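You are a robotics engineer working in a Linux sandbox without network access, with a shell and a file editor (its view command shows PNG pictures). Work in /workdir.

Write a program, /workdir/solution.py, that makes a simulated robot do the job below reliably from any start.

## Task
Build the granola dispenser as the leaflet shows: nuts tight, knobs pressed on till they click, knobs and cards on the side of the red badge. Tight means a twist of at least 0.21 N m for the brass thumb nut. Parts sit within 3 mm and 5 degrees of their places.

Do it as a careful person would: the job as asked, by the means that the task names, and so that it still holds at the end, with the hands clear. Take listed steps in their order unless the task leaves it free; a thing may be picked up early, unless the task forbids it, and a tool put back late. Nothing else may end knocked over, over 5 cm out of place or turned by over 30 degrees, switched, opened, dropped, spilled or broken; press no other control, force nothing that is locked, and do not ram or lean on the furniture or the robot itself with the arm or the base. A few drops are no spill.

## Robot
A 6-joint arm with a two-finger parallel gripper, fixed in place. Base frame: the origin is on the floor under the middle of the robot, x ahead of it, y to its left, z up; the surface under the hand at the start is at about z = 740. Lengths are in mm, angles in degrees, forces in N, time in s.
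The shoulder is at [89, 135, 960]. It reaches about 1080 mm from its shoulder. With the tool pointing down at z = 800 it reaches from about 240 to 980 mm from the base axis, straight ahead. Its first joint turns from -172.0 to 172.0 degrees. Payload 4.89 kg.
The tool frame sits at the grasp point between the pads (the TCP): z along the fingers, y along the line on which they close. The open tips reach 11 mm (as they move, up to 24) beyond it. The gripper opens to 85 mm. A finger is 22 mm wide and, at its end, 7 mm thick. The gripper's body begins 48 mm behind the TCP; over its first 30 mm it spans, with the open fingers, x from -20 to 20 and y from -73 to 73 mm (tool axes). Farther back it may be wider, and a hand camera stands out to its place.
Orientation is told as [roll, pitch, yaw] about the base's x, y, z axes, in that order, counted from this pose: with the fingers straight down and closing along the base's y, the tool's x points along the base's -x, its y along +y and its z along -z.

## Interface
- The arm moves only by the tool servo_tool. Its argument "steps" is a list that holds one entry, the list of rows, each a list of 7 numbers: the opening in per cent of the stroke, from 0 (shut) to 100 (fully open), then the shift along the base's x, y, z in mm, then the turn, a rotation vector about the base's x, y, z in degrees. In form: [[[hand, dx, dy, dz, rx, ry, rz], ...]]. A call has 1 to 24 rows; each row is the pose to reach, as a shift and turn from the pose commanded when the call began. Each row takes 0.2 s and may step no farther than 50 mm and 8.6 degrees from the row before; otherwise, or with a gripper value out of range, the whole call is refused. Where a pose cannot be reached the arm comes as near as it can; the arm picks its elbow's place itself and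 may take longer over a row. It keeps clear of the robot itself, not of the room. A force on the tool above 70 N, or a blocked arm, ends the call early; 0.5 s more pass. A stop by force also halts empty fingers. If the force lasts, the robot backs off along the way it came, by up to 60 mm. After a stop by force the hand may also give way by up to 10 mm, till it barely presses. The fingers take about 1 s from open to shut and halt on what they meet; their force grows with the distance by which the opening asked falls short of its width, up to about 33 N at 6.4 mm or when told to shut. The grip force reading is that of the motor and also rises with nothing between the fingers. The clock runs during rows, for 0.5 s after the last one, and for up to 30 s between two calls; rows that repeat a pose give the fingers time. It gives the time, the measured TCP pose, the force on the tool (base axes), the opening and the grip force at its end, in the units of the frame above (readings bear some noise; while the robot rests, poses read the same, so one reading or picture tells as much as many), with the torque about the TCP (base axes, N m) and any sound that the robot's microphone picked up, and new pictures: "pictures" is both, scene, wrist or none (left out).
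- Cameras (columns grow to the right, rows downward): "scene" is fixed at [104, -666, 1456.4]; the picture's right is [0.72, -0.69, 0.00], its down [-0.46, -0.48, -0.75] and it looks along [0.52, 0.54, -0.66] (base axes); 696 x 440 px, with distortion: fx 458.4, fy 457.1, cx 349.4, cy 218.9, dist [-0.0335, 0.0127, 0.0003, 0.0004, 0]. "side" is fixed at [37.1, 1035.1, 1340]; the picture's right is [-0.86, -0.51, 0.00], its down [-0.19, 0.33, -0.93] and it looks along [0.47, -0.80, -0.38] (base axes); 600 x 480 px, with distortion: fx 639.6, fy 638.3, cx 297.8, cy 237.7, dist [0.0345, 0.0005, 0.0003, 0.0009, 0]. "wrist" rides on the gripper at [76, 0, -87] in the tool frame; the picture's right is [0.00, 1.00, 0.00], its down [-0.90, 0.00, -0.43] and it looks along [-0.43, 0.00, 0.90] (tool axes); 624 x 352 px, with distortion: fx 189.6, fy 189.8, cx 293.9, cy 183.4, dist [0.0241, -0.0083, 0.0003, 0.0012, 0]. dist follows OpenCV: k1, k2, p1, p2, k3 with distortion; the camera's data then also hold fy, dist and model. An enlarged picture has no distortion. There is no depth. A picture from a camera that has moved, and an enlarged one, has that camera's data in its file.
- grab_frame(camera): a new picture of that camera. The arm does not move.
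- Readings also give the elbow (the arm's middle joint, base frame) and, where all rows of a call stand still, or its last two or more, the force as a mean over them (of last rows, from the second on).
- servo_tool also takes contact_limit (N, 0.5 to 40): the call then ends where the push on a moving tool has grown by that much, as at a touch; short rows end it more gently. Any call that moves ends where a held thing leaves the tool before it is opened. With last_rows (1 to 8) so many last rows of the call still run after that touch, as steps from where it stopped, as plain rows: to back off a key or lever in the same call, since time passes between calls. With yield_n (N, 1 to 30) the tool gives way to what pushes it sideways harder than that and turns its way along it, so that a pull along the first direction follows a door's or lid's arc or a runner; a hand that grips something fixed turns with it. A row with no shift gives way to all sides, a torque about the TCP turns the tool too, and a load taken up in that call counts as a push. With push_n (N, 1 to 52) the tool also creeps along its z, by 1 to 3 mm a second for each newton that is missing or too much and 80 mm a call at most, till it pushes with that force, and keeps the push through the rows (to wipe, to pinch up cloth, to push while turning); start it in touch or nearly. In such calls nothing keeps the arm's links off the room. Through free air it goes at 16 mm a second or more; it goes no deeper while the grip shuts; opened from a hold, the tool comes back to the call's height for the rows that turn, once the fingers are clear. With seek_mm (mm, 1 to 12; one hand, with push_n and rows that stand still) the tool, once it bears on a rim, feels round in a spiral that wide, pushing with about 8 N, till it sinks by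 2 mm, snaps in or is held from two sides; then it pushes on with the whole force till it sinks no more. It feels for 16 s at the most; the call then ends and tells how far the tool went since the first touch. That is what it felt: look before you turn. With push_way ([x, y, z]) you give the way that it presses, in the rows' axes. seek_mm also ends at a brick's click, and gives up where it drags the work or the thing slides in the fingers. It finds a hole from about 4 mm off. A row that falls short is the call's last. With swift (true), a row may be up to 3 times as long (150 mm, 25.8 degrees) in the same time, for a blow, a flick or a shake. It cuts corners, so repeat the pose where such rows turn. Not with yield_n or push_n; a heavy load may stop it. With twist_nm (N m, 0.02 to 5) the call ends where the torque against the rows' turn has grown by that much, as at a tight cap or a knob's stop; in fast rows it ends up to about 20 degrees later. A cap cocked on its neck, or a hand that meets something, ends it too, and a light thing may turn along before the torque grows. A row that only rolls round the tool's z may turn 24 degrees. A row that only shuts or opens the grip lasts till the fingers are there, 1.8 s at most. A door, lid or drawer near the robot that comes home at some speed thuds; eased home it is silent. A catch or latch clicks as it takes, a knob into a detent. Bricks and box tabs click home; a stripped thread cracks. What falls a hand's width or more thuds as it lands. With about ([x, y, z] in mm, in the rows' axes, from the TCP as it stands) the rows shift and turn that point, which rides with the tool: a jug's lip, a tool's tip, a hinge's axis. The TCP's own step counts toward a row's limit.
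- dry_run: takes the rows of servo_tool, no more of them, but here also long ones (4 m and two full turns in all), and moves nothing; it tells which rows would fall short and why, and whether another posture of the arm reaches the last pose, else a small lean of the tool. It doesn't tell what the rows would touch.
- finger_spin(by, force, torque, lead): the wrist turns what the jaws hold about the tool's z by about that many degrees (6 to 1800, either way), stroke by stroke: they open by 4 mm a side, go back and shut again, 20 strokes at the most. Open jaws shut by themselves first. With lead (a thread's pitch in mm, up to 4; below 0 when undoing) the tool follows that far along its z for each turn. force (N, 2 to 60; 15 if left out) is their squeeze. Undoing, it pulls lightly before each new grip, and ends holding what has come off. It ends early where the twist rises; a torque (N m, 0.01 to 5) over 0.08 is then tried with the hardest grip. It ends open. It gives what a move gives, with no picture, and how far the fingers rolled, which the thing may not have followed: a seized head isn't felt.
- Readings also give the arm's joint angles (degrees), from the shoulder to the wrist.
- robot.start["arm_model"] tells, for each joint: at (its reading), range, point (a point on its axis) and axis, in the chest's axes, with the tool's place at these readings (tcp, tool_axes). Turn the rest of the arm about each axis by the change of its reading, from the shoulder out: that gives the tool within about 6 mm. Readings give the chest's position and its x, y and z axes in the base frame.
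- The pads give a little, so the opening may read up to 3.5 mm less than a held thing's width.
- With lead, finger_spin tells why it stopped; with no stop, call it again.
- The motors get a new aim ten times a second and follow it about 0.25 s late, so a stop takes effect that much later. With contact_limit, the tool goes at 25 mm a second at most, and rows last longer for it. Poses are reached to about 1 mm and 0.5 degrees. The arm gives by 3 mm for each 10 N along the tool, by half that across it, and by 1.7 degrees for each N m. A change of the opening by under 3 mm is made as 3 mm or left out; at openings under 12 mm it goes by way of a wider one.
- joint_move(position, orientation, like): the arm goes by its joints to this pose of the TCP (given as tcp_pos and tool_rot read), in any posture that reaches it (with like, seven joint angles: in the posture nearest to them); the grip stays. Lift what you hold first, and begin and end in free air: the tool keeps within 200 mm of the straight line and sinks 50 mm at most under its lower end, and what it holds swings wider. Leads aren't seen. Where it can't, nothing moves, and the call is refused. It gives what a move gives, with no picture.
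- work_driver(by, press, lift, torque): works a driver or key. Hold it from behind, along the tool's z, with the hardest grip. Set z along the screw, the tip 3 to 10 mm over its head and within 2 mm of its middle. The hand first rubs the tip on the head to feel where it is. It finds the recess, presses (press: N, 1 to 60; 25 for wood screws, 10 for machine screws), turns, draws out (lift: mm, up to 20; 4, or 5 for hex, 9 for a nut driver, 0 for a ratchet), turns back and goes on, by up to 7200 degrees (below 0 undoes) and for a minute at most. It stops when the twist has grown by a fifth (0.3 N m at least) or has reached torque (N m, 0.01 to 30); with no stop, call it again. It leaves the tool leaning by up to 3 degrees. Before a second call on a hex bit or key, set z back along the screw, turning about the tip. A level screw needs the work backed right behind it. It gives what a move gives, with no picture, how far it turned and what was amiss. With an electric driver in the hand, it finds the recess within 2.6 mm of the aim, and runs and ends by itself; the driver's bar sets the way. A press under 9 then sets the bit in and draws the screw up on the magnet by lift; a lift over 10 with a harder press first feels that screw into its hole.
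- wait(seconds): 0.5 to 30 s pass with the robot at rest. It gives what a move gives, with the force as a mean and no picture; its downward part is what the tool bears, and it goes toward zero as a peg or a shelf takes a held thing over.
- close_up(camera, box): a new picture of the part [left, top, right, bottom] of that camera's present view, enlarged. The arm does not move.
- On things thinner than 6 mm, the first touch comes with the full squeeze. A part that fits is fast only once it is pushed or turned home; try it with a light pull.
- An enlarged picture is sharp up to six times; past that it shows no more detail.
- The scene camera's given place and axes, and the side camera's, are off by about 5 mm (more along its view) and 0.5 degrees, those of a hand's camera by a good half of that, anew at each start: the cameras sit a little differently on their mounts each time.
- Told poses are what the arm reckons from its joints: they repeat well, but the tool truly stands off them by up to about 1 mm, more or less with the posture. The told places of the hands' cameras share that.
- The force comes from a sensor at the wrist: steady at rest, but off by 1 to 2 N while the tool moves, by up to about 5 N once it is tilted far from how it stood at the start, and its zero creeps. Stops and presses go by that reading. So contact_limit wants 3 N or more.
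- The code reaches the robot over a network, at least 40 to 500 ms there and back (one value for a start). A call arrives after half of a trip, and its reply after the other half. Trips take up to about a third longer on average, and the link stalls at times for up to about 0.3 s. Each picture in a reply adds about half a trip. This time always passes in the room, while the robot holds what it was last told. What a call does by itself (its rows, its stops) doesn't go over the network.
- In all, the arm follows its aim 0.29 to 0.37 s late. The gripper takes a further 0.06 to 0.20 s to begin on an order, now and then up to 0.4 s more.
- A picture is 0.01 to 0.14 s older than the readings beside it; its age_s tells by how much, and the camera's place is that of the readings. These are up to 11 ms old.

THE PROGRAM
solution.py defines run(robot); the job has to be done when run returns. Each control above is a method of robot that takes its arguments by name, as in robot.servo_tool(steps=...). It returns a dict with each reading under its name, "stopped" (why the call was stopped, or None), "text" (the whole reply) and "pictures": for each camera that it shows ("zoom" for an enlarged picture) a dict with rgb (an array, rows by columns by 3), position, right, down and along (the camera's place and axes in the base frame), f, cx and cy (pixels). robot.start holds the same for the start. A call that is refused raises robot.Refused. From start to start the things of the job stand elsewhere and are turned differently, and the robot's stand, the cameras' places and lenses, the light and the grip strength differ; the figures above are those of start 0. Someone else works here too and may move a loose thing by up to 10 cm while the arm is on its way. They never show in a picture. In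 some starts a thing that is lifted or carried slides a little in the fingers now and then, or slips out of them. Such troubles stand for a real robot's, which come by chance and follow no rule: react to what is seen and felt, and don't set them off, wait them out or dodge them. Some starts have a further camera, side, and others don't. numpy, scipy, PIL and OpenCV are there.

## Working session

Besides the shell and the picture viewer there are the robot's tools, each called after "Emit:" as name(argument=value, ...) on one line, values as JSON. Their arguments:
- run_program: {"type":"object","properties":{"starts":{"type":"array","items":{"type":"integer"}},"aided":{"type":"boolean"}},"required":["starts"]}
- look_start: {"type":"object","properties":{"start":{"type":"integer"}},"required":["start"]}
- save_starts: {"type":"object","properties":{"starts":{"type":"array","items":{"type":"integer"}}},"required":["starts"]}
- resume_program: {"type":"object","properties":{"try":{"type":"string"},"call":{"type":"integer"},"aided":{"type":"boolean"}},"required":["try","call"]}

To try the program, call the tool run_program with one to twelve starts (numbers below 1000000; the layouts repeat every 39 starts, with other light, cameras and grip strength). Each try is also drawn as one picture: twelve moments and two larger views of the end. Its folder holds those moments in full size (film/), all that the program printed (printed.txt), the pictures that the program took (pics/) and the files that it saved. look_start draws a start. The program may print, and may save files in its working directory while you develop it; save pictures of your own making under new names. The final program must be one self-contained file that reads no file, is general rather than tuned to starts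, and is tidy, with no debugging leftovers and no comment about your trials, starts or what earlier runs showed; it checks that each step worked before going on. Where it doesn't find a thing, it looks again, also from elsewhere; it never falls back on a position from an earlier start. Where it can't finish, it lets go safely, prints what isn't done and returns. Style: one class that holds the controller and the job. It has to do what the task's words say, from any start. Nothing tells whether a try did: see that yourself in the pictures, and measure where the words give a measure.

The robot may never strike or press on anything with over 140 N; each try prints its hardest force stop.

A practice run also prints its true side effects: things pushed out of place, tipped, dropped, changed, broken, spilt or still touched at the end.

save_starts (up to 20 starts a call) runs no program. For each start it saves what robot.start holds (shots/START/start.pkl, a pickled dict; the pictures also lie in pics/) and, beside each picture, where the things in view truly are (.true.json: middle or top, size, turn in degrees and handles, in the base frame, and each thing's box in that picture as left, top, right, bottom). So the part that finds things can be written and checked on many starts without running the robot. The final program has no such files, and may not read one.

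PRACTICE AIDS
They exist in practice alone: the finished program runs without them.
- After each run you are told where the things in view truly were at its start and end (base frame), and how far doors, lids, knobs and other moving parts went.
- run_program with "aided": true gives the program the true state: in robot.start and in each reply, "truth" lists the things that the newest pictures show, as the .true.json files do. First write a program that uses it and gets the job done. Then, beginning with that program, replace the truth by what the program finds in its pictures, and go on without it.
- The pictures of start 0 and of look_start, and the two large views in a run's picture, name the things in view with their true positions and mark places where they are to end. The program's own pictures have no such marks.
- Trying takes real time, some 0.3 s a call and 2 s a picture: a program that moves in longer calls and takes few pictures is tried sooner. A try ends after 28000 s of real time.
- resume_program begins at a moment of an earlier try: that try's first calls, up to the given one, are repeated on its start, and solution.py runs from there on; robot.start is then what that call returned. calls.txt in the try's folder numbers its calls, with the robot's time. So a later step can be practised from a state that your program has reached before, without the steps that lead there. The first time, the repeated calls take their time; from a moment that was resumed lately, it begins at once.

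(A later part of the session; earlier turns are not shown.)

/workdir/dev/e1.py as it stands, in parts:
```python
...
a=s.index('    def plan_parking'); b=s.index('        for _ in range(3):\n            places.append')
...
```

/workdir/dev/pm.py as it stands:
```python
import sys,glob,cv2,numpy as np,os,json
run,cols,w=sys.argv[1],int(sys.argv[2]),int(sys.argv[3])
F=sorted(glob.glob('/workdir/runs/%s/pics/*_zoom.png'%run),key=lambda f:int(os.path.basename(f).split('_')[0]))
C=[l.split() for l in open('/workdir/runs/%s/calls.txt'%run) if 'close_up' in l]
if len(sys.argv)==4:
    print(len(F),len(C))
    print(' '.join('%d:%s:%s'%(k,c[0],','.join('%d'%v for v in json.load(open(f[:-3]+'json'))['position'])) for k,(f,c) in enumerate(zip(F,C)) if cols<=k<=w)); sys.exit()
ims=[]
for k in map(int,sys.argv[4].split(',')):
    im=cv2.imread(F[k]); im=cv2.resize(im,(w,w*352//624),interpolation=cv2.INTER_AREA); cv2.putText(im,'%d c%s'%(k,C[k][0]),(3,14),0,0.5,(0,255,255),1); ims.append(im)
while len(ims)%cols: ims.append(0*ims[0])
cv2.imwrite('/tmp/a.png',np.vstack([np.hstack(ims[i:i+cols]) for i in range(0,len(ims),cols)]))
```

Emit:
run_program(starts=[309,310,311,312,313,314,315,316,317,318,319,320])

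```text
start 309: the program ran to its end; ended at 1832 s after 740 calls; force stops 0; side effects: none; picture: runs/072_start309/film.png
truly, at the start (base frame, mm): crumb catcher middle [573.0, -80.0, 748.0], turned -90.0 degrees; wooden bridge middle [669.0, -93.0, 745.0], turned -85.0 degrees; dispenser chute middle [556.0, 173.0, 758.0], turned 76.0 degrees; wheel housing middle [647.0, 164.0, 770.0], turned -69.0 degrees; hopper seal middle [709.0, 306.0, 747.0], turned 137.0 degrees; clear hopper middle [814.0, 162.0, 792.0], turned -95.0 degrees; hopper lid middle [834.0, 276.0, 754.0], turned 178.0 degrees; paddle wheel middle [616.0, 87.0, 759.0], turned -88.0 degrees; orange granola card middle [670.0, -386.0, 771.0], turned -96.0 degrees; dispenser chute middle [703.0, -295.0, 758.0], turned -91.0 degrees; wheel housing middle [592.0, -592.0, 770.0], turned 1.0 degrees; hopper seal middle [890.0, -562.0, 747.0], turned 119.0 degrees; clear hopper middle [822.0, -301.0, 792.0], turned -87.0 degrees; hopper lid middle [891.0, -442.0, 754.0], turned 5.0 degrees; paddle wheel middle [595.0, -283.0, 759.0], turned -87.0 degrees; teal muesli card middle [713.0, -391.0, 771.0], turned -96.0 degrees
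truly, at the end (base frame, mm): crumb catcher middle [795.0, -100.0, 759.0], turned -90.0 degrees; wooden bridge middle [796.0, -100.0, 843.0], turned -90.0 degrees; dispenser chute middle [796.0, -48.0, 844.0], turned 0.0 degrees; wheel housing middle [796.0, -49.0, 885.0], turned -90.0 degrees; hopper seal middle [795.0, -49.0, 917.0], turned 90.0 degrees; clear hopper middle [791.0, -48.0, 964.0], turned -90.0 degrees; hopper lid middle [794.0, -48.0, 1023.0], turned -180.0 degrees; paddle wheel middle [785.0, -49.0, 888.0], turned -90.0 degrees; orange granola card middle [747.0, -48.0, 1014.0], turned -90.0 degrees; dispenser chute middle [796.0, -153.0, 844.0], turned 179.0 degrees; wheel housing middle [796.0, -153.0, 885.0], turned 89.0 degrees; hopper seal middle [795.0, -152.0, 917.0], turned 179.0 degrees; clear hopper middle [791.0, -152.0, 964.0], turned -91.0 degrees; hopper lid middle [795.0, -153.0, 1023.0], turned -1.0 degrees; paddle wheel middle [786.0, -152.0, 888.0], turned -91.0 degrees; teal muesli card middle [747.0, -151.0, 1014.0], turned -91.0 degrees
While fitting the bridge: the bridge slipped out of the fingers.
While fitting the seal: the seal slipped out of the fingers.
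The dispenser is built.

start 310: the program ran to its end; ended at 2196 s after 853 calls; force stops 0; side effects: none; picture: runs/072_start310/film.png
truly, at the start (base frame, mm): crumb catcher middle [525.0, -176.0, 748.0], turned -93.0 degrees; wooden bridge middle [622.0, -145.0, 745.0], turned -88.0 degrees; dispenser chute middle [656.0, 69.0, 758.0], turned -78.0 degrees; wheel housing middle [663.0, 167.0, 770.0], turned -79.0 degrees; hopper seal middle [671.0, 271.0, 747.0], turned 178.0 degrees; clear hopper middle [764.0, 61.0, 792.0], turned -78.0 degrees; hopper lid middle [799.0, 252.0, 754.0], turned 131.0 degrees; paddle wheel middle [556.0, 34.0, 759.0], turned -94.0 degrees; orange granola card middle [484.0, -530.0, 771.0], turned -93.0 degrees; dispenser chute middle [526.0, -369.0, 758.0], turned 145.0 degrees; wheel housing middle [881.0, -443.0, 770.0], turned 33.0 degrees; hopper seal middle [806.0, -582.0, 747.0], turned -109.0 degrees; clear hopper middle [635.0, -522.0, 792.0], turned 32.0 degrees; hopper lid middle [764.0, -479.0, 754.0], turned -90.0 degrees; paddle wheel middle [655.0, -392.0, 759.0], turned -92.0 degrees; teal muesli card middle [528.0, -532.0, 771.0], turned -93.0 degrees
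truly, at the end (base frame, mm): crumb catcher middle [746.0, -150.0, 759.0], turned -90.0 degrees; wooden bridge middle [745.0, -149.0, 843.0], turned -90.0 degrees; dispenser chute middle [746.0, -97.0, 844.0], turned -180.0 degrees; wheel housing middle [746.0, -97.0, 885.0], turned -90.0 degrees; hopper seal middle [745.0, -97.0, 917.0], turned 0.0 degrees; clear hopper middle [741.0, -97.0, 964.0], turned -90.0 degrees; hopper lid middle [745.0, -97.0, 1023.0], turned 90.0 degrees; paddle wheel middle [735.0, -97.0, 888.0], turned -90.0 degrees; orange granola card middle [695.0, -97.0, 1014.0], turned -90.0 degrees; dispenser chute middle [746.0, -201.0, 844.0], turned 90.0 degrees; wheel housing middle [746.0, -201.0, 885.0], turned 91.0 degrees; hopper seal middle [746.0, -201.0, 917.0], turned 91.0 degrees; clear hopper middle [742.0, -202.0, 964.0], turned -90.0 degrees; hopper lid middle [745.0, -202.0, 1023.0], turned -90.0 degrees; paddle wheel middle [735.0, -201.0, 888.0], turned -90.0 degrees; teal muesli card middle [697.0, -202.0, 1014.0], turned -90.0 degrees
While fitting the bridge: the bridge could not be picked up.
While fitting the seal: the seal slipped out of the fingers.
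While fitting the hopper: the hopper slipped out of the fingers.
While fitting the lid: the lid slipped out of the fingers.
The dispenser is built.

start 311: the program ran to its end; ended at 2455 s after 928 calls; force stops 0; side effects: none; picture: runs/072_start311/film.png
truly, at the start (base frame, mm): crumb catcher middle [607.0, -42.0, 748.0], turned -85.0 degrees; wooden bridge middle [711.0, -72.0, 745.0], turned -89.0 degrees; dispenser chute middle [753.0, 162.0, 758.0], turned -76.0 degrees; wheel housing middle [630.0, 219.0, 770.0], turned 29.0 degrees; hopper seal middle [771.0, 391.0, 747.0], turned 64.0 degrees; clear hopper middle [899.0, 164.0, 792.0], turned 23.0 degrees; hopper lid middle [889.0, 307.0, 754.0], turned 106.0 degrees; paddle wheel middle [647.0, 139.0, 759.0], turned -86.0 degrees; orange granola card middle [655.0, -432.0, 771.0], turned -78.0 degrees; dispenser chute middle [642.0, -257.0, 758.0], turned 44.0 degrees; wheel housing middle [765.0, -384.0, 770.0], turned -94.0 degrees; hopper seal middle [646.0, -528.0, 747.0], turned -99.0 degrees; clear hopper middle [911.0, -266.0, 792.0], turned -79.0 degrees; hopper lid middle [916.0, -435.0, 754.0], turned 121.0 degrees; paddle wheel middle [777.0, -279.0, 759.0], turned -106.0 degrees; teal muesli card middle [698.0, -423.0, 771.0], turned -78.0 degrees
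truly, at the end (base frame, mm): crumb catcher middle [845.0, -52.0, 759.0], turned -90.0 degrees; wooden bridge middle [846.0, -50.0, 843.0], turned -90.0 degrees; dispenser chute middle [846.0, 2.0, 844.0], turned 180.0 degrees; wheel housing middle [846.0, 2.0, 885.0], turned -90.0 degrees; hopper seal middle [846.0, 2.0, 917.0], turned 0.0 degrees; clear hopper middle [842.0, 2.0, 964.0], turned -90.0 degrees; hopper lid middle [889.0, 307.0, 754.0], turned 106.0 degrees; paddle wheel middle [837.0, 2.0, 888.0], turned -90.0 degrees; orange granola card middle [797.0, 2.0, 1014.0], turned -90.0 degrees; dispenser chute middle [846.0, -102.0, 844.0], turned 0.0 degrees; wheel housing middle [845.0, -102.0, 885.0], turned -90.0 degrees; hopper seal middle [845.0, -102.0, 917.0], turned 0.0 degrees; clear hopper middle [841.0, -102.0, 964.0], turned -90.0 degrees; hopper lid middle [916.0, -435.0, 754.0], turned 121.0 degrees; paddle wheel middle [834.0, -101.0, 888.0], turned -90.0 degrees; teal muesli card middle [698.0, -423.0, 771.0], turned -78.0 degrees
While fitting the nut: the nut could not be picked up.
While fitting the hopper: the hopper could not be picked up.
While fitting the hopper: the hopper could not be picked up.
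While fitting the card: the card is not seen in its place.
Stopped: the card is not to be found.
Not done: left card, right card, left lid, right lid.

start 312: the program ran to its end; ended at 1672 s after 699 calls; force stops 0; side effects: none; picture: runs/072_start312/film.png
truly, at the start (base frame, mm): crumb catcher middle [520.0, -50.0, 748.0], turned -90.0 degrees; wooden bridge middle [608.0, -49.0, 745.0], turned -91.0 degrees; dispenser chute middle [696.0, 134.0, 758.0], turned -77.0 degrees; wheel housing middle [660.0, 225.0, 770.0], turned -88.0 degrees; hopper seal middle [686.0, 373.0, 747.0], turned 106.0 degrees; clear hopper middle [804.0, 166.0, 792.0], turned -88.0 degrees; hopper lid middle [818.0, 301.0, 754.0], turned -91.0 degrees; paddle wheel middle [546.0, 141.0, 759.0], turned -79.0 degrees; orange granola card middle [601.0, -365.0, 771.0], turned -87.0 degrees; dispenser chute middle [666.0, -236.0, 758.0], turned -126.0 degrees; wheel housing middle [936.0, -423.0, 770.0], turned -177.0 degrees; hopper seal middle [532.0, -344.0, 747.0], turned 78.0 degrees; clear hopper middle [798.0, -277.0, 792.0], turned -58.0 degrees; hopper lid middle [745.0, -430.0, 754.0], turned -98.0 degrees; paddle wheel middle [537.0, -230.0, 759.0], turned -98.0 degrees; teal muesli card middle [645.0, -363.0, 771.0], turned -87.0 degrees
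truly, at the end (base frame, mm): crumb catcher middle [746.0, -50.0, 759.0], turned -90.0 degrees; wooden bridge middle [745.0, -50.0, 843.0], turned -90.0 degrees; dispenser chute middle [745.0, 2.0, 844.0], turned 180.0 degrees; wheel housing middle [745.0, 1.0, 885.0], turned -90.0 degrees; hopper seal middle [745.0, 2.0, 917.0], turned 90.0 degrees; clear hopper middle [741.0, 2.0, 964.0], turned -90.0 degrees; hopper lid middle [744.0, 2.0, 1023.0], turned -90.0 degrees; paddle wheel middle [736.0, 2.0, 888.0], turned -90.0 degrees; orange granola card middle [696.0, 3.0, 1014.0], turned -90.0 degrees; dispenser chute middle [744.0, -102.0, 844.0], turned 90.0 degrees; wheel housing middle [744.0, -103.0, 885.0], turned 91.0 degrees; hopper seal middle [744.0, -103.0, 917.0], turned 91.0 degrees; clear hopper middle [740.0, -102.0, 964.0], turned -89.0 degrees; hopper lid middle [743.0, -102.0, 1023.0], turned -89.0 degrees; paddle wheel middle [733.0, -102.0, 888.0], turned -89.0 degrees; teal muesli card middle [695.0, -105.0, 1014.0], turned -90.0 degrees
While fitting the knob: the knob could not be picked up.
While fitting the card: the card slipped out of the fingers.
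The dispenser is built.

start 313: the program ran to its end; ended at 1556 s after 656 calls; force stops 0; side effects: none; picture: runs/072_start313/film.png
truly, at the start (base frame, mm): crumb catcher middle [567.0, -67.0, 748.0], turned 91.0 degrees; wooden bridge middle [657.0, -114.0, 745.0], turned -93.0 degrees; dispenser chute middle [711.0, 108.0, 758.0], turned -88.0 degrees; wheel housing middle [742.0, 303.0, 770.0], turned -180.0 degrees; hopper seal middle [632.0, 302.0, 747.0], turned -82.0 degrees; clear hopper middle [826.0, 140.0, 792.0], turned -88.0 degrees; hopper lid middle [856.0, 269.0, 754.0], turned -20.0 degrees; paddle wheel middle [575.0, 89.0, 759.0], turned -89.0 degrees; orange granola card middle [591.0, -481.0, 771.0], turned -89.0 degrees; dispenser chute middle [997.0, -371.0, 758.0], turned 151.0 degrees; wheel housing middle [662.0, -389.0, 770.0], turned -98.0 degrees; hopper seal middle [721.0, -557.0, 747.0], turned -58.0 degrees; clear hopper middle [954.0, -173.0, 792.0], turned -159.0 degrees; hopper lid middle [864.0, -565.0, 754.0], turned -20.0 degrees; paddle wheel middle [646.0, -305.0, 759.0], turned -96.0 degrees; teal muesli card middle [635.0, -480.0, 771.0], turned -89.0 degrees
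truly, at the end (base frame, mm): crumb catcher middle [796.0, -100.0, 759.0], turned 90.0 degrees; wooden bridge middle [796.0, -100.0, 843.0], turned -90.0 degrees; dispenser chute middle [796.0, -48.0, 844.0], turned -180.0 degrees; wheel housing middle [796.0, -48.0, 885.0], turned 90.0 degrees; hopper seal middle [795.0, -48.0, 917.0], turned -90.0 degrees; clear hopper middle [791.0, -48.0, 964.0], turned -90.0 degrees; hopper lid middle [795.0, -48.0, 1023.0], turned 0.0 degrees; paddle wheel middle [785.0, -47.0, 888.0], turned -90.0 degrees; orange granola card middle [747.0, -47.0, 1014.0], turned -89.0 degrees; dispenser chute middle [796.0, -153.0, 844.0], turned 90.0 degrees; wheel housing middle [796.0, -152.0, 885.0], turned -90.0 degrees; hopper seal middle [796.0, -152.0, 917.0], turned 0.0 degrees; clear hopper middle [792.0, -152.0, 964.0], turned -90.0 degrees; hopper lid middle [795.0, -152.0, 1023.0], turned 0.0 degrees; paddle wheel middle [786.0, -152.0, 888.0], turned -90.0 degrees; teal muesli card middle [747.0, -152.0, 1014.0], turned -90.0 degrees
While fitting the knob: the knob could not be picked up.
The dispenser is built.

start 314: the program ran to its end; ended at 1495 s after 641 calls; force stops 0; side effects: none; picture: runs/072_start314/film.png
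truly, at the start (base frame, mm): crumb catcher middle [570.0, -143.0, 748.0], turned 88.0 degrees; wooden bridge middle [663.0, -124.0, 745.0], turned -87.0 degrees; dispenser chute middle [732.0, 137.0, 758.0], turned -109.0 degrees; wheel housing middle [686.0, 230.0, 770.0], turned -71.0 degrees; hopper seal middle [668.0, 322.0, 747.0], turned -153.0 degrees; clear hopper middle [863.0, 158.0, 792.0], turned -18.0 degrees; hopper lid middle [855.0, 314.0, 754.0], turned -42.0 degrees; paddle wheel middle [579.0, 68.0, 759.0], turned -110.0 degrees; orange granola card middle [543.0, -454.0, 771.0], turned -74.0 degrees; dispenser chute middle [959.0, -133.0, 758.0], turned -138.0 degrees; wheel housing middle [697.0, -315.0, 770.0], turned -68.0 degrees; hopper seal middle [709.0, -546.0, 747.0], turned -116.0 degrees; clear hopper middle [822.0, -315.0, 792.0], turned -90.0 degrees; hopper lid middle [1001.0, -399.0, 754.0], turned -1.0 degrees; paddle wheel middle [585.0, -306.0, 759.0], turned -84.0 degrees; teal muesli card middle [586.0, -441.0, 771.0], turned -74.0 degrees
truly, at the end (base frame, mm): crumb catcher middle [795.0, -101.0, 759.0], turned 90.0 degrees; wooden bridge middle [795.0, -100.0, 843.0], turned -90.0 degrees; dispenser chute middle [795.0, -48.0, 844.0], turned -180.0 degrees; wheel housing middle [796.0, -48.0, 885.0], turned -89.0 degrees; hopper seal middle [796.0, -48.0, 917.0], turned -179.0 degrees; clear hopper middle [863.0, 158.0, 792.0], turned -18.0 degrees; hopper lid middle [855.0, 314.0, 754.0], turned -42.0 degrees; paddle wheel middle [785.0, -49.0, 888.0], turned -89.0 degrees; orange granola card middle [543.0, -454.0, 771.0], turned -74.0 degrees; dispenser chute middle [795.0, -152.0, 844.0], turned 91.0 degrees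; wheel housing middle [670.0, -160.0, 780.0], turned -85.0 degrees; hopper seal middle [670.0, -160.0, 747.0], turned -85.0 degrees; clear hopper middle [822.0, -315.0, 792.0], turned -90.0 degrees; hopper lid middle [1001.0, -399.0, 754.0], turned -1.0 degrees; paddle wheel middle [681.0, -158.0, 769.0], turned -85.0 degrees; teal muesli card middle [586.0, -441.0, 771.0], turned -74.0 degrees
While fitting the seal: the seal is not seen in its place.
Stopped: the seal is not to be found.
Not done: right seal, left hopper, right hopper, left card, right card, left lid, right lid.

start 315: the program ran to its end; ended at 1539 s after 634 calls; force stops 0; side effects: none; picture: runs/072_start315/film.png
truly, at the start (base frame, mm): crumb catcher middle [621.0, -51.0, 748.0], turned -91.0 degrees; wooden bridge middle [721.0, -38.0, 745.0], turned -95.0 degrees; dispenser chute middle [736.0, 184.0, 758.0], turned -61.0 degrees; wheel housing middle [787.0, 279.0, 770.0], turned 179.0 degrees; hopper seal middle [761.0, 368.0, 747.0], turned -128.0 degrees; clear hopper middle [863.0, 158.0, 792.0], turned -94.0 degrees; hopper lid middle [890.0, 306.0, 754.0], turned -74.0 degrees; paddle wheel middle [620.0, 153.0, 759.0], turned -69.0 degrees; orange granola card middle [610.0, -440.0, 771.0], turned -125.0 degrees; dispenser chute middle [980.0, -152.0, 758.0], turned -8.0 degrees; wheel housing middle [768.0, -492.0, 770.0], turned -87.0 degrees; hopper seal middle [817.0, -248.0, 747.0], turned -40.0 degrees; clear hopper middle [782.0, -366.0, 792.0], turned -11.0 degrees; hopper lid middle [969.0, -375.0, 754.0], turned 59.0 degrees; paddle wheel middle [634.0, -213.0, 759.0], turned -88.0 degrees; teal muesli card middle [646.0, -465.0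, 771.0], turned -125.0 degrees
truly, at the end (base frame, mm): crumb catcher middle [845.0, -50.0, 759.0], turned -90.0 degrees; wooden bridge middle [846.0, -50.0, 843.0], turned -90.0 degrees; dispenser chute middle [846.0, 2.0, 844.0], turned -180.0 degrees; wheel housing middle [845.0, 2.0, 885.0], turned 90.0 degrees; hopper seal middle [845.0, 2.0, 917.0], turned -180.0 degrees; clear hopper middle [842.0, 3.0, 964.0], turned -89.0 degrees; hopper lid middle [845.0, 2.0, 1023.0], turned -89.0 degrees; paddle wheel middle [836.0, 1.0, 888.0], turned -90.0 degrees; orange granola card middle [797.0, 2.0, 1014.0], turned -89.0 degrees; dispenser chute middle [847.0, -101.0, 844.0], turned 90.0 degrees; wheel housing middle [847.0, -101.0, 885.0], turned -90.0 degrees; hopper seal middle [846.0, -102.0, 917.0], turned -90.0 degrees; clear hopper middle [842.0, -102.0, 964.0], turned -91.0 degrees; hopper lid middle [845.0, -102.0, 1023.0], turned 89.0 degrees; paddle wheel middle [836.0, -102.0, 888.0], turned -90.0 degrees; teal muesli card middle [798.0, -101.0, 1014.0], turned -90.0 degrees
The dispenser is built.

start 316: the program ran to its end; ended at 1566 s after 631 calls; force stops 0; side effects: none; picture: runs/072_start316/film.png
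truly, at the start (base frame, mm): crumb catcher middle [630.0, -185.0, 748.0], turned -91.0 degrees; wooden bridge middle [721.0, -155.0, 745.0], turned -91.0 degrees; dispenser chute middle [723.0, 23.0, 758.0], turned -103.0 degrees; wheel housing middle [614.0, 172.0, 770.0], turned 100.0 degrees; hopper seal middle [708.0, 258.0, 747.0], turned -150.0 degrees; clear hopper middle [886.0, 44.0, 792.0], turned -92.0 degrees; hopper lid middle [899.0, 203.0, 754.0], turned -103.0 degrees; paddle wheel middle [622.0, 46.0, 759.0], turned -80.0 degrees; orange granola card middle [633.0, -528.0, 771.0], turned -91.0 degrees; dispenser chute middle [640.0, -438.0, 758.0], turned -177.0 degrees; wheel housing middle [1002.0, -224.0, 770.0], turned 127.0 degrees; hopper seal middle [749.0, -695.0, 747.0], turned -85.0 degrees; clear hopper middle [866.0, -393.0, 792.0], turned -108.0 degrees; hopper lid middle [841.0, -570.0, 754.0], turned 88.0 degrees; paddle wheel middle [648.0, -344.0, 759.0], turned -103.0 degrees; teal muesli card middle [677.0, -529.0, 771.0], turned -91.0 degrees
truly, at the end (base frame, mm): crumb catcher middle [845.0, -150.0, 759.0], turned -90.0 degrees; wooden bridge middle [845.0, -150.0, 843.0], turned -90.0 degrees; dispenser chute middle [846.0, -98.0, 844.0], turned 180.0 degrees; wheel housing middle [846.0, -98.0, 885.0], turned 90.0 degrees; hopper seal middle [846.0, -98.0, 917.0], turned -180.0 degrees; clear hopper middle [841.0, -98.0, 964.0], turned -90.0 degrees; hopper lid middle [845.0, -97.0, 1023.0], turned -90.0 degrees; paddle wheel middle [835.0, -98.0, 888.0], turned -90.0 degrees; orange granola card middle [798.0, -98.0, 1014.0], turned -90.0 degrees; dispenser chute middle [845.0, -202.0, 844.0], turned 180.0 degrees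; wheel housing middle [846.0, -202.0, 885.0], turned 90.0 degrees; hopper seal middle [845.0, -202.0, 917.0], turned 0.0 degrees; clear hopper middle [841.0, -202.0, 964.0], turned -90.0 degrees; hopper lid middle [845.0, -202.0, 1023.0], turned 90.0 degrees; paddle wheel middle [836.0, -202.0, 888.0], turned -90.0 degrees; teal muesli card middle [797.0, -202.0, 1014.0], turned -90.0 degrees
The dispenser is built.

start 317: the program ran to its end; ended at 1537 s after 645 calls; force stops 0; side effects: none; picture: runs/072_start317/film.png
truly, at the start (base frame, mm): crumb catcher middle [561.0, 45.0, 748.0], turned -79.0 degrees; wooden bridge middle [668.0, -17.0, 745.0], turned -92.0 degrees; dispenser chute middle [655.0, 271.0, 758.0], turned -172.0 degrees; wheel housing middle [747.0, 255.0, 770.0], turned 19.0 degrees; hopper seal middle [547.0, 286.0, 747.0], turned -87.0 degrees; clear hopper middle [861.0, 243.0, 792.0], turned 83.0 degrees; hopper lid middle [846.0, 369.0, 754.0], turned 80.0 degrees; paddle wheel middle [599.0, 190.0, 759.0], turned -90.0 degrees; orange granola card middle [582.0, -332.0, 771.0], turned -57.0 degrees; dispenser chute middle [798.0, -300.0, 758.0], turned -27.0 degrees; wheel housing middle [955.0, -43.0, 770.0], turned 39.0 degrees; hopper seal middle [713.0, -195.0, 747.0], turned 83.0 degrees; clear hopper middle [964.0, -230.0, 792.0], turned 161.0 degrees; hopper lid middle [906.0, -383.0, 754.0], turned -174.0 degrees; paddle wheel middle [567.0, -178.0, 759.0], turned -90.0 degrees; teal muesli card middle [619.0, -308.0, 771.0], turned -57.0 degrees
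truly, at the end (base frame, mm): crumb catcher middle [795.0, 0.0, 759.0], turned -89.0 degrees; wooden bridge middle [794.0, 1.0, 843.0], turned -90.0 degrees; dispenser chute middle [795.0, 52.0, 844.0], turned 90.0 degrees; wheel housing middle [795.0, 52.0, 885.0], turned -90.0 degrees; hopper seal middle [795.0, 52.0, 917.0], turned -90.0 degrees; clear hopper middle [791.0, 51.0, 964.0], turned -90.0 degrees; hopper lid middle [794.0, 52.0, 1023.0], turned 91.0 degrees; paddle wheel middle [784.0, 53.0, 888.0], turned -89.0 degrees; orange granola card middle [746.0, 51.0, 1014.0], turned -89.0 degrees; dispenser chute middle [795.0, -52.0, 844.0], turned -90.0 degrees; wheel housing middle [796.0, -52.0, 885.0], turned 90.0 degrees; hopper seal middle [797.0, -52.0, 917.0], turned 90.0 degrees; clear hopper middle [792.0, -52.0, 964.0], turned -90.0 degrees; hopper lid middle [796.0, -52.0, 1023.0], turned -180.0 degrees; paddle wheel middle [787.0, -53.0, 888.0], turned -90.0 degrees; teal muesli card middle [748.0, -53.0, 1014.0], turned -89.0 degrees
While fitting the nut: the nut could not be picked up.
The dispenser is built.

start 318: the program ran to its end; ended at 2178 s after 930 calls; force stops 0; side effects: none; picture: runs/072_start318/film.png
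truly, at the start (base frame, mm): crumb catcher middle [562.0, -71.0, 748.0], turned -91.0 degrees; wooden bridge middle [658.0, -29.0, 745.0], turned -94.0 degrees; dispenser chute middle [916.0, -121.0, 758.0], turned -109.0 degrees; wheel housing middle [704.0, 169.0, 770.0], turned -69.0 degrees; hopper seal middle [587.0, 302.0, 747.0], turned -173.0 degrees; clear hopper middle [812.0, 188.0, 792.0], turned 86.0 degrees; hopper lid middle [836.0, 358.0, 754.0], turned 21.0 degrees; paddle wheel middle [597.0, 145.0, 759.0], turned -98.0 degrees; orange granola card middle [592.0, -426.0, 771.0], turned -54.0 degrees; dispenser chute middle [764.0, -254.0, 758.0], turned 13.0 degrees; wheel housing middle [588.0, -542.0, 770.0], turned 63.0 degrees; hopper seal middle [717.0, -514.0, 747.0], turned 69.0 degrees; clear hopper middle [885.0, -276.0, 792.0], turned -95.0 degrees; hopper lid middle [902.0, -481.0, 754.0], turned -56.0 degrees; paddle wheel middle [610.0, -232.0, 759.0], turned -102.0 degrees; teal muesli card middle [628.0, -400.0, 771.0], turned -54.0 degrees
truly, at the end (base frame, mm): crumb catcher middle [795.0, -50.0, 759.0], turned 90.0 degrees; wooden bridge middle [795.0, -50.0, 843.0], turned -90.0 degrees; dispenser chute middle [796.0, 2.0, 844.0], turned 180.0 degrees; wheel housing middle [795.0, 2.0, 885.0], turned -90.0 degrees; hopper seal middle [795.0, 2.0, 917.0], turned 180.0 degrees; clear hopper middle [791.0, 2.0, 964.0], turned -90.0 degrees; hopper lid middle [794.0, 1.0, 1023.0], turned 0.0 degrees; paddle wheel middle [785.0, 3.0, 888.0], turned -90.0 degrees; orange granola card middle [747.0, 2.0, 1014.0], turned -90.0 degrees; dispenser chute middle [796.0, -102.0, 844.0], turned -90.0 degrees; wheel housing middle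 [796.0, -102.0, 885.0], turned 90.0 degrees; hopper seal middle [795.0, -102.0, 917.0], turned 90.0 degrees; clear hopper middle [791.0, -102.0, 964.0], turned -90.0 degrees; hopper lid middle [795.0, -102.0, 1023.0], turned 0.0 degrees; paddle wheel middle [785.0, -102.0, 888.0], turned -90.0 degrees; teal muesli card middle [747.0, -102.0, 1014.0], turned -89.0 degrees
While fitting the catcher: the catcher does not go in.
While fitting the catcher: the catcher could not be picked up.
While fitting the catcher: the catcher slipped out of the fingers.
While fitting the card: the card slipped out of the fingers.
While fitting the card: the card slipped out of the fingers.
While fitting the lid: the lid slipped out of the fingers.
The dispenser is built.

start 319: the program ran to its end; ended at 2271 s after 818 calls; force stops 0; side effects: none; picture: runs/072_start319/film.png
truly, at the start (base frame, mm): crumb catcher middle [567.0, -22.0, 748.0], turned -88.0 degrees; wooden bridge middle [665.0, -51.0, 745.0], turned -90.0 degrees; dispenser chute middle [732.0, 137.0, 758.0], turned -86.0 degrees; wheel housing middle [670.0, 253.0, 770.0], turned 92.0 degrees; hopper seal middle [644.0, 361.0, 747.0], turned -77.0 degrees; clear hopper middle [844.0, 174.0, 792.0], turned 19.0 degrees; hopper lid middle [824.0, 347.0, 754.0], turned -164.0 degrees; paddle wheel middle [568.0, 142.0, 759.0], turned -69.0 degrees; orange granola card middle [546.0, -405.0, 771.0], turned -109.0 degrees; dispenser chute middle [708.0, -237.0, 758.0], turned -105.0 degrees; wheel housing middle [1034.0, -311.0, 770.0], turned 174.0 degrees; hopper seal middle [571.0, -533.0, 747.0], turned 6.0 degrees; clear hopper middle [824.0, -279.0, 792.0], turned -91.0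 degrees; hopper lid middle [770.0, -426.0, 754.0], turned -46.0 degrees; paddle wheel middle [602.0, -232.0, 759.0], turned -97.0 degrees; teal muesli card middle [588.0, -419.0, 771.0], turned -109.0 degrees
truly, at the end (base frame, mm): crumb catcher middle [795.0, -50.0, 759.0], turned -91.0 degrees; wooden bridge middle [796.0, -50.0, 843.0], turned -90.0 degrees; dispenser chute middle [797.0, 2.0, 844.0], turned 180.0 degrees; wheel housing middle [796.0, 2.0, 885.0], turned 90.0 degrees; hopper seal middle [796.0, 2.0, 917.0], turned -90.0 degrees; clear hopper middle [791.0, 2.0, 964.0], turned -90.0 degrees; hopper lid middle [796.0, 1.0, 1023.0], turned 180.0 degrees; paddle wheel middle [785.0, 2.0, 888.0], turned -90.0 degrees; orange granola card middle [747.0, 2.0, 1014.0], turned -90.0 degrees; dispenser chute middle [795.0, -102.0, 844.0], turned 180.0 degrees; wheel housing middle [795.0, -102.0, 885.0], turned 90.0 degrees; hopper seal middle [794.0, -102.0, 917.0], turned 90.0 degrees; clear hopper middle [791.0, -102.0, 964.0], turned -91.0 degrees; hopper lid middle [795.0, -103.0, 1023.0], turned -1.0 degrees; paddle wheel middle [785.0, -103.0, 888.0], turned -90.0 degrees; teal muesli card middle [747.0, -101.0, 1014.0], turned -91.0 degrees
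While fitting the bridge: the bridge slipped out of the fingers.
While fitting the nut: the nut slipped out of the fingers.
While fitting the chute: the chute slipped out of the fingers.
The dispenser is built.

start 320: the program ran to its end; ended at 1667 s after 614 calls; force stops 0; side effects: none; picture: runs/072_start320/film.png
truly, at the start (base frame, mm): crumb catcher middle [556.0, -145.0, 748.0], turned -87.0 degrees; wooden bridge middle [668.0, -102.0, 745.0], turned -83.0 degrees; dispenser chute middle [729.0, 84.0, 758.0], turned -98.0 degrees; wheel housing middle [672.0, 198.0, 770.0], turned 2.0 degrees; hopper seal middle [689.0, 306.0, 747.0], turned 83.0 degrees; clear hopper middle [840.0, 147.0, 792.0], turned -71.0 degrees; hopper lid middle [812.0, 276.0, 754.0], turned -98.0 degrees; paddle wheel middle [607.0, 119.0, 759.0], turned -82.0 degrees; orange granola card middle [633.0, -502.0, 771.0], turned -52.0 degrees; dispenser chute middle [942.0, -164.0, 758.0], turned 91.0 degrees; wheel housing middle [753.0, -354.0, 770.0], turned -90.0 degrees; hopper seal middle [613.0, -609.0, 747.0], turned -103.0 degrees; clear hopper middle [902.0, -341.0, 792.0], turned -28.0 degrees; hopper lid middle [913.0, -510.0, 754.0], turned -53.0 degrees; paddle wheel middle [625.0, -310.0, 759.0], turned -94.0 degrees; teal muesli card middle [668.0, -475.0, 771.0], turned -52.0 degrees
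truly, at the end (base frame, mm): crumb catcher middle [795.0, -101.0, 759.0], turned -90.0 degrees; wooden bridge middle [795.0, -100.0, 843.0], turned -90.0 degrees; dispenser chute middle [796.0, -48.0, 844.0], turned 180.0 degrees; wheel housing middle [796.0, -48.0, 885.0], turned -90.0 degrees; hopper seal middle [796.0, -48.0, 917.0], turned 90.0 degrees; clear hopper middle [791.0, -48.0, 964.0], turned -90.0 degrees; hopper lid middle [795.0, -48.0, 1023.0], turned -90.0 degrees; paddle wheel middle [785.0, -48.0, 888.0], turned -90.0 degrees; orange granola card middle [747.0, -48.0, 1014.0], turned -89.0 degrees; dispenser chute middle [796.0, -153.0, 844.0], turned 1.0 degrees; wheel housing middle [796.0, -153.0, 885.0], turned -89.0 degrees; hopper seal middle [796.0, -153.0, 917.0], turned 1.0 degrees; clear hopper middle [792.0, -153.0, 964.0], turned -89.0 degrees; hopper lid middle [795.0, -153.0, 1023.0], turned 1.0 degrees; paddle wheel middle [785.0, -154.0, 888.0], turned -89.0 degrees; teal muesli card middle [748.0, -153.0, 1014.0], turned -89.0 degrees
The dispenser is built.
```

```bash
cd /workdir/dev; python3 pm.py 072_start311 0 100000 | tr ' ' '\n' | awk -F'[:,]' '$5>1195 && $1>40' | head -8 | tr '\n' ' '; echo; python3 pm.py 072_start314 0 100000 | tr ' ' '\n' | sed -n 112,140p | tr '\n' ' '
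```

```text
226:696:797,78,1202 227:697:797,78,1202 234:711:797,78,1204 235:713:768,2,1219 236:715:742,1,1277 237:717:798,-75,1204 275:797:796,77,1205 276:799:768,1,1219 
109:359:870,-457,881 110:364:568,-152,904 111:367:595,-152,904 112:375:677,12,997 113:377:795,-216,997 114:379:795,-48,1064 115:381:794,-47,1064 116:383:794,-48,1064 117:385:599,287,971 118:388:599,287,869 119:392:599,287,854 120:396:718,-50,1060 121:399:718,-49,1033 122:409:793,27,1092 123:411:794,-153,1064 124:413:794,-151,1064 125:415:794,-152,1064 126:417:640,-513,971 127:420:640,-512,869 128:424:640,-511,853 129:428:717,-151,1058 130:431:717,-152,1032 131:441:795,-75,1092 132:443:656,-241,1120 133:445:656,-61,1120 134:447:796,-61,1119 135:449:770,-234,1119 136:451:830,-213,1119 137:453:826,-53,1119 
```

```bash
cd /workdir/dev; python3 pm.py 072_start311 4 360 225,227,234,237; cp /tmp/a.png /tmp/b.png; python3 pm.py 072_start314 4 360 125,129,130,131; python3 -c "
import cv2,numpy as np
cv2.imwrite('/tmp/a.png',np.vstack([cv2.imread('/tmp/b.png'),cv2.imread('/tmp/a.png')]))"; sed -n 429,442p ../runs/072_start314/calls.txt | tr '\n' ';'
```

```text
429 1124.9 s servo_tool;430 1128.0 s servo_tool;431 1128.0 s close_up;432 1129.2 s servo_tool;433 1131.0 s servo_tool;434 1132.5 s servo_tool;435 1133.8 s servo_tool;436 1136.9 s servo_tool;437 1138.6 s servo_tool;438 1142.5 s servo_tool;439 1145.4 s servo_tool;440 1147.3 s servo_tool;441 1147.4 s close_up;442 1151.5 s servo_tool;
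```

View /tmp/a.png

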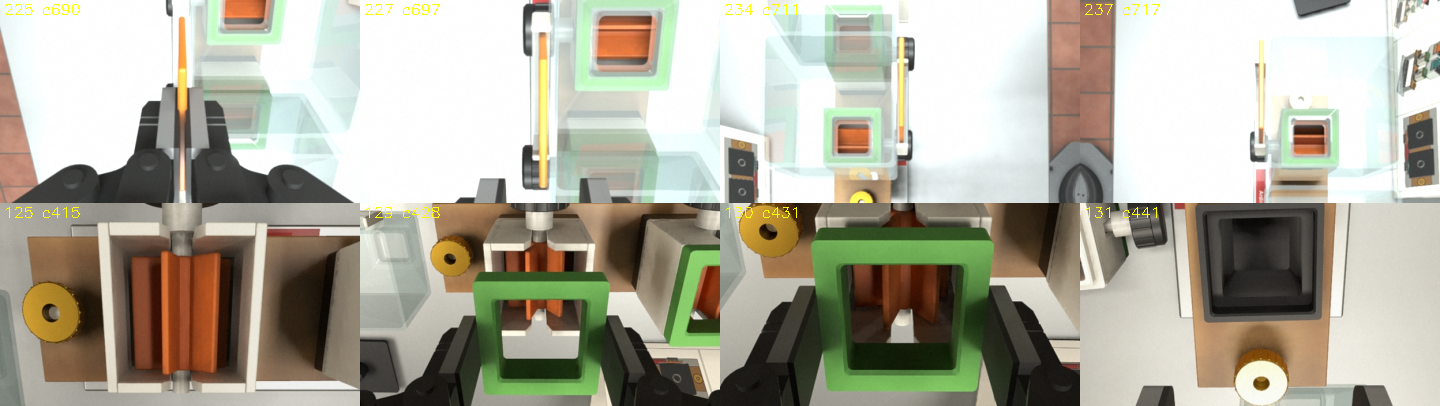

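```bash
cd /workdir/dev; grep -n -B1 -A3 "'seal': kind" parts.py | cut -c1-170; grep -n -A8 "^def grip" parts.py; grep -n -A6 "^def seal_shape\|^def housing_shape" parts.py; grep -n "^ORANGE\|^TEAL\|ORANGE =" parts.py; cat > /workdir/solution.py <<'E'
def run(robot):
    def show(r): print(r['tcp_pos'], r['tool_rot'], r['ft_force'], r['width'], r['finger_force'], r.get('stopped'))
    show(robot.start); robot.grab_frame(camera='wrist')
    w=robot.start['width']/0.85
    for i in range(4):
        show(robot.servo_tool(steps=[[[w,0,0,4,0,0,0],[w,0,0,8,0,0,0],[w,0,0,8,0,0,0]]],pictures='wrist'))
E
```

```text
140-                 [(16, 16, 0, 20.3)], 0, grip(34.5, 2, 48, ROUND), KNOB_DEPTH, pinch(34.5, Z * 9.5, 46, ROUND)),
141:    'seal': kind(square([(24.2, 0), (24.2, 6.3), (29, 6.3), (29, 15.2), (21.8, 15.2), (20.6, 13.9), (20.6, 0), (24.2, 0)], (0, 2, 3, 5, 6)),
142-                 [(29, 29, 0, 15.2)], 90, grip(58, 7.5, 72, FOUR), 6.3,
143-                 pinch(58, Z * 10.7, 70, FOUR) + wall_pinches(8, 10, 24, 25, FOUR, (0, -7, 7), 10)),
144-    'hopper': kind(hopper_shape(), [(46, 46, 25, 104), (24, 24, 0, 25), (31, 4, 73, 98, 0, -50)], 360,
88:def grip(width, low, opening, yaws, x=0.0, y=0.0, cost=0.0):
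89-    """A way to hold a part: its width there, the height of the finger tips and the hand's turns over (x, y)."""
90-    return [Record(width=width, low=low, opening=opening, T=pose(x, y, 0, yaw), cost=cost) for yaw in yaws]
91-
92-
93-def wall_grips(width, low, opening, out, sides):
94-    """Ways to pinch the walls on these sides, which stand so far out from the middle."""
95-    return [way for side in sides for way in grip(width, low, opening, (side, side + 180), *apply(pose(yaw=side), Y * out)[:2])]
96-
34:def housing_shape():
35-    out, inn, top, slot = 28.7, 25.0, 61.0, 4.45
36-    walls, edges = [block((inn, out), (-out, out), (7.1, top))], [[(r, 1 - r, top), (r, r - 1, top)] for r in (out, inn)]
37-    for y in (-1, 1):
38-        walls += [block((9, out), (y * inn, y * out), (7.1, top)), block((slot, out), (y * inn, y * out), (7.1, 53.6))]
39-        edges.append([(out, y * out, 11), (out, y * out, top - 1)])
40-        for r in (out, inn):
171:RED, ORANGE = ((-9, 0.3, -0.2), (0.1, 9, 0.25)), ((-9, 0.2, 0.2), (0.2, 9, 9))
```

Emit:
resume_program(try="072_start314", call=436)

```text
start 314: the program ran to its end; ended at 1142 s after 5 calls; force stops 0; side effects: none; picture: runs/073_start314/film.png
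truly, at the start (base frame, mm): crumb catcher middle [570.0, -143.0, 748.0], turned 88.0 degrees; wooden bridge middle [663.0, -124.0, 745.0], turned -87.0 degrees; dispenser chute middle [732.0, 137.0, 758.0], turned -109.0 degrees; wheel housing middle [686.0, 230.0, 770.0], turned -71.0 degrees; hopper seal middle [668.0, 322.0, 747.0], turned -153.0 degrees; clear hopper middle [863.0, 158.0, 792.0], turned -18.0 degrees; hopper lid middle [855.0, 314.0, 754.0], turned -42.0 degrees; paddle wheel middle [579.0, 68.0, 759.0], turned -110.0 degrees; orange granola card middle [543.0, -454.0, 771.0], turned -74.0 degrees; dispenser chute middle [959.0, -133.0, 758.0], turned -138.0 degrees; wheel housing middle [697.0, -315.0, 770.0], turned -68.0 degrees; hopper seal middle [709.0, -546.0, 747.0], turned -116.0 degrees; clear hopper middle [822.0, -315.0, 792.0], turned -90.0 degrees; hopper lid middle [1001.0, -399.0, 754.0], turned -1.0 degrees; paddle wheel middle [585.0, -306.0, 759.0], turned -84.0 degrees; teal muesli card middle [586.0, -441.0, 771.0], turned -74.0 degrees
truly, at the end (base frame, mm): crumb catcher middle [795.0, -101.0, 759.0], turned 90.0 degrees; wooden bridge middle [795.0, -100.0, 843.0], turned -90.0 degrees; dispenser chute middle [795.0, -48.0, 844.0], turned -180.0 degrees; wheel housing middle [796.0, -48.0, 885.0], turned -89.0 degrees; hopper seal middle [796.0, -48.0, 917.0], turned -179.0 degrees; clear hopper middle [863.0, 158.0, 792.0], turned -18.0 degrees; hopper lid middle [855.0, 314.0, 754.0], turned -42.0 degrees; paddle wheel middle [785.0, -49.0, 888.0], turned -89.0 degrees; orange granola card middle [543.0, -454.0, 771.0], turned -74.0 degrees; dispenser chute middle [795.0, -152.0, 844.0], turned 91.0 degrees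; wheel housing middle [670.0, -160.0, 780.0], turned -85.0 degrees; hopper seal middle [670.0, -160.0, 747.0], turned -85.0 degrees; clear hopper middle [822.0, -315.0, 792.0], turned -90.0 degrees; hopper lid middle [1001.0, -399.0, 754.0], turned -1.0 degrees; paddle wheel middle [681.0, -158.0, 769.0], turned -85.0 degrees; teal muesli card middle [586.0, -441.0, 771.0], turned -74.0 degrees
[795.4, -152.2, 961.8] [-0.1, -0.5, 0.1] [0.4, -0.2, -0.7] 72.8 0.2 None
[795.4, -152.3, 970.0] [-0.1, -0.5, 0.1] [0.5, 0.4, -0.2] 72.8 0.0 None
[795.2, -152.1, 977.7] [-0.1, -0.5, 0.1] [0.9, -0.1, 0.1] 72.8 0.1 None
[795.5, -152.3, 985.7] [-0.1, -0.5, 0.1] [0.9, 0.0, -0.7] 72.8 0.1 None
[795.0, -152.3, 993.8] [-0.1, -0.5, 0.1] [0.6, 0.1, -0.8] 72.8 0.0 None
```

```bash
cd /workdir/dev; sed -n 400,410p ../runs/072_start314/calls.txt | cut -d' ' -f1,2| tr '\n' ';'; ls ../runs/073_start314/pics | head -3; cat > /workdir/solution.py <<'E'
def run(robot):
    def show(r): print(r['tcp_pos'], r['tool_rot'], r['ft_force'], r['width'], r['finger_force'], r.get('stopped'), r['text'][-200:] if 'sound' in r['text'] else '')
    show(robot.start); robot.close_up(camera='wrist', box=[160,120,440,278])
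    show(robot.servo_tool(steps=[[[72/0.85,0,0,0,0,0,0]]],pictures='none')); robot.close_up(camera='wrist', box=[160,120,440,278])
E
```

```text
400 1070.8;401 1072.6;402 1073.5;403 1074.8;404 1077.9;405 1079.5;406 1083.5;407 1086.5;408 1088.2;409 1088.3;410 1090.7;483_wrist.json
483_wrist.png
484_wrist.json
```

Emit:
resume_program(try="072_start314", call=434)

```text
start 314: the program ran to its end; ended at 1134 s after 3 calls; force stops 0; side effects: none; picture: runs/074_start314/film.png
truly, at the start (base frame, mm): crumb catcher middle [570.0, -143.0, 748.0], turned 88.0 degrees; wooden bridge middle [663.0, -124.0, 745.0], turned -87.0 degrees; dispenser chute middle [732.0, 137.0, 758.0], turned -109.0 degrees; wheel housing middle [686.0, 230.0, 770.0], turned -71.0 degrees; hopper seal middle [668.0, 322.0, 747.0], turned -153.0 degrees; clear hopper middle [863.0, 158.0, 792.0], turned -18.0 degrees; hopper lid middle [855.0, 314.0, 754.0], turned -42.0 degrees; paddle wheel middle [579.0, 68.0, 759.0], turned -110.0 degrees; orange granola card middle [543.0, -454.0, 771.0], turned -74.0 degrees; dispenser chute middle [959.0, -133.0, 758.0], turned -138.0 degrees; wheel housing middle [697.0, -315.0, 770.0], turned -68.0 degrees; hopper seal middle [709.0, -546.0, 747.0], turned -116.0 degrees; clear hopper middle [822.0, -315.0, 792.0], turned -90.0 degrees; hopper lid middle [1001.0, -399.0, 754.0], turned -1.0 degrees; paddle wheel middle [585.0, -306.0, 759.0], turned -84.0 degrees; teal muesli card middle [586.0, -441.0, 771.0], turned -74.0 degrees
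truly, at the end (base frame, mm): crumb catcher middle [795.0, -101.0, 759.0], turned 90.0 degrees; wooden bridge middle [795.0, -100.0, 843.0], turned -90.0 degrees; dispenser chute middle [795.0, -48.0, 844.0], turned -180.0 degrees; wheel housing middle [796.0, -48.0, 885.0], turned -89.0 degrees; hopper seal middle [796.0, -48.0, 917.0], turned -179.0 degrees; clear hopper middle [863.0, 158.0, 792.0], turned -18.0 degrees; hopper lid middle [855.0, 314.0, 754.0], turned -42.0 degrees; paddle wheel middle [785.0, -49.0, 888.0], turned -89.0 degrees; orange granola card middle [543.0, -454.0, 771.0], turned -74.0 degrees; dispenser chute middle [795.0, -152.0, 844.0], turned 91.0 degrees; wheel housing middle [712.0, -156.0, 852.0], turned -87.0 degrees; hopper seal middle [690.0, -158.0, 827.0], turned -87.0 degrees; clear hopper middle [822.0, -315.0, 792.0], turned -90.0 degrees; hopper lid middle [1001.0, -399.0, 754.0], turned -1.0 degrees; paddle wheel middle [719.0, -156.0, 840.0], turned -93.0 degrees; teal muesli card middle [586.0, -441.0, 771.0], turned -74.0 degrees
[794.9, -152.0, 936.8] [-0.1, -0.5, 0.1] [-0.4, -0.3, -0.7] 52.1 3.2 None 
[794.9, -152.0, 936.8] [-0.1, -0.5, 0.1] [-0.4, -0.1, -0.7] 72.8 0.0 None
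```

```bash
cd /workdir/runs; python3 -c "
import cv2,glob,numpy as np
f=sorted(glob.glob('074_start314/pics/*zoom.png'))[-2:]+sorted(glob.glob('073_start314/pics/*wrist.png'))[-5:-4]; print(f)
cv2.imwrite('/tmp/a.png',np.hstack([cv2.resize(cv2.imread(x),(480,270)) for x in f]))"
```

```text
['074_start314/pics/481_zoom.png', '074_start314/pics/483_zoom.png', '073_start314/pics/483_wrist.png']
```

View /tmp/a.png

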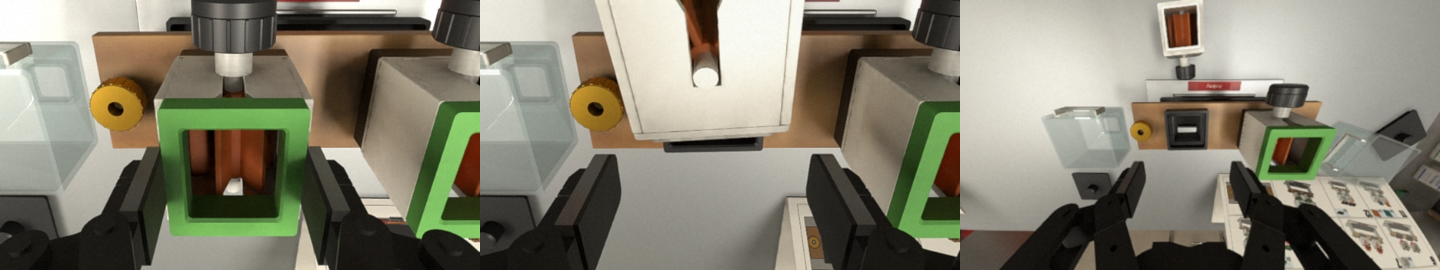

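```bash
cat > /workdir/solution.py <<'E'
import numpy as np, cv2
def run(robot):
    ims=[]
    def shot():
        row=[]
        for cam in [c for c in ('scene','side') if c in P]:
            p=P[cam]; d=np.array([795,-152,890])-p['position']; z=d@p['along']; u=p['cx']+p['f']*(d@p['right'])/z; v=p['cy']+p['f']*(d@p['down'])/z; h=p['f']*75/z
            r=robot.close_up(camera=cam,box=[int(u-h),int(v-h),int(u+h),int(v+h)]); row.append(cv2.resize(r['pictures']['zoom']['rgb'],(280,280)))
        print([(t.get('name')[:7],t.get('middle'),t.get('size')) for t in r['truth'] if t.get('middle') and abs(t['middle'][1]+152)<8 and t['middle'][2]>860 and 'paddle' not in t['name']])
        ims.append(np.vstack(row))
    P={}
    for c in ('scene','side'):
        try: P[c]=robot.grab_frame(camera=c)['pictures'][c]
        except Exception as e: pass
    shot()
    for w in (55,59,63,72):
        r=robot.servo_tool(steps=[[[w/0.85,0,0,0,0,0,0]]*3],pictures='none'); print(r['tcp_pos'], r['ft_force'], r['moment'], r['width'], r['finger_force']); shot()
    cv2.imwrite('m.png',np.hstack(ims)[...,::-1])
E
```

```text
(no output)
```

Emit:
resume_program(try="072_start314", call=434, aided=true)

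```text
start 314: the program ran to its end; ended at 1140 s after 16 calls; force stops 0; side effects: none; picture: runs/075_start314/film.png
truly, at the start (base frame, mm): crumb catcher middle [570.0, -143.0, 748.0], turned 88.0 degrees; wooden bridge middle [663.0, -124.0, 745.0], turned -87.0 degrees; dispenser chute middle [732.0, 137.0, 758.0], turned -109.0 degrees; wheel housing middle [686.0, 230.0, 770.0], turned -71.0 degrees; hopper seal middle [668.0, 322.0, 747.0], turned -153.0 degrees; clear hopper middle [863.0, 158.0, 792.0], turned -18.0 degrees; hopper lid middle [855.0, 314.0, 754.0], turned -42.0 degrees; paddle wheel middle [579.0, 68.0, 759.0], turned -110.0 degrees; orange granola card middle [543.0, -454.0, 771.0], turned -74.0 degrees; dispenser chute middle [959.0, -133.0, 758.0], turned -138.0 degrees; wheel housing middle [697.0, -315.0, 770.0], turned -68.0 degrees; hopper seal middle [709.0, -546.0, 747.0], turned -116.0 degrees; clear hopper middle [822.0, -315.0, 792.0], turned -90.0 degrees; hopper lid middle [1001.0, -399.0, 754.0], turned -1.0 degrees; paddle wheel middle [585.0, -306.0, 759.0], turned -84.0 degrees; teal muesli card middle [586.0, -441.0, 771.0], turned -74.0 degrees
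truly, at the end (base frame, mm): crumb catcher middle [795.0, -101.0, 759.0], turned 90.0 degrees; wooden bridge middle [795.0, -100.0, 843.0], turned -90.0 degrees; dispenser chute middle [795.0, -48.0, 844.0], turned -180.0 degrees; wheel housing middle [796.0, -48.0, 885.0], turned -89.0 degrees; hopper seal middle [796.0, -48.0, 917.0], turned -179.0 degrees; clear hopper middle [863.0, 158.0, 792.0], turned -18.0 degrees; hopper lid middle [855.0, 314.0, 754.0], turned -42.0 degrees; paddle wheel middle [785.0, -49.0, 888.0], turned -89.0 degrees; orange granola card middle [543.0, -454.0, 771.0], turned -74.0 degrees; dispenser chute middle [796.0, -152.0, 844.0], turned 90.0 degrees; wheel housing middle [795.0, -152.0, 885.0], turned -90.0 degrees; hopper seal middle [795.0, -152.0, 917.0], turned -90.0 degrees; clear hopper middle [822.0, -315.0, 792.0], turned -90.0 degrees; hopper lid middle [1001.0, -399.0, 754.0], turned -1.0 degrees; paddle wheel middle [785.0, -152.0, 888.0], turned -90.0 degrees; teal muesli card middle [586.0, -441.0, 771.0], turned -74.0 degrees
[]
[795.0, -151.8, 936.9] [-0.2, 0.5, -0.1] [-0.02, -0.03, 0.0] 55.7 0.7
[]
[795.0, -151.8, 936.9] [-0.3, 0.4, -0.4] [-0.06, -0.04, 0.01] 58.8 0.1
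[]
[795.0, -151.8, 936.9] [-0.1, 0.2, -0.4] [-0.03, -0.01, 0.01] 62.7 0.1
[]
[796.0, -152.3, 936.9] [0.3, 0.4, 0.1] [-0.06, 0.05, 0.0] 71.7 0.1
[]
```

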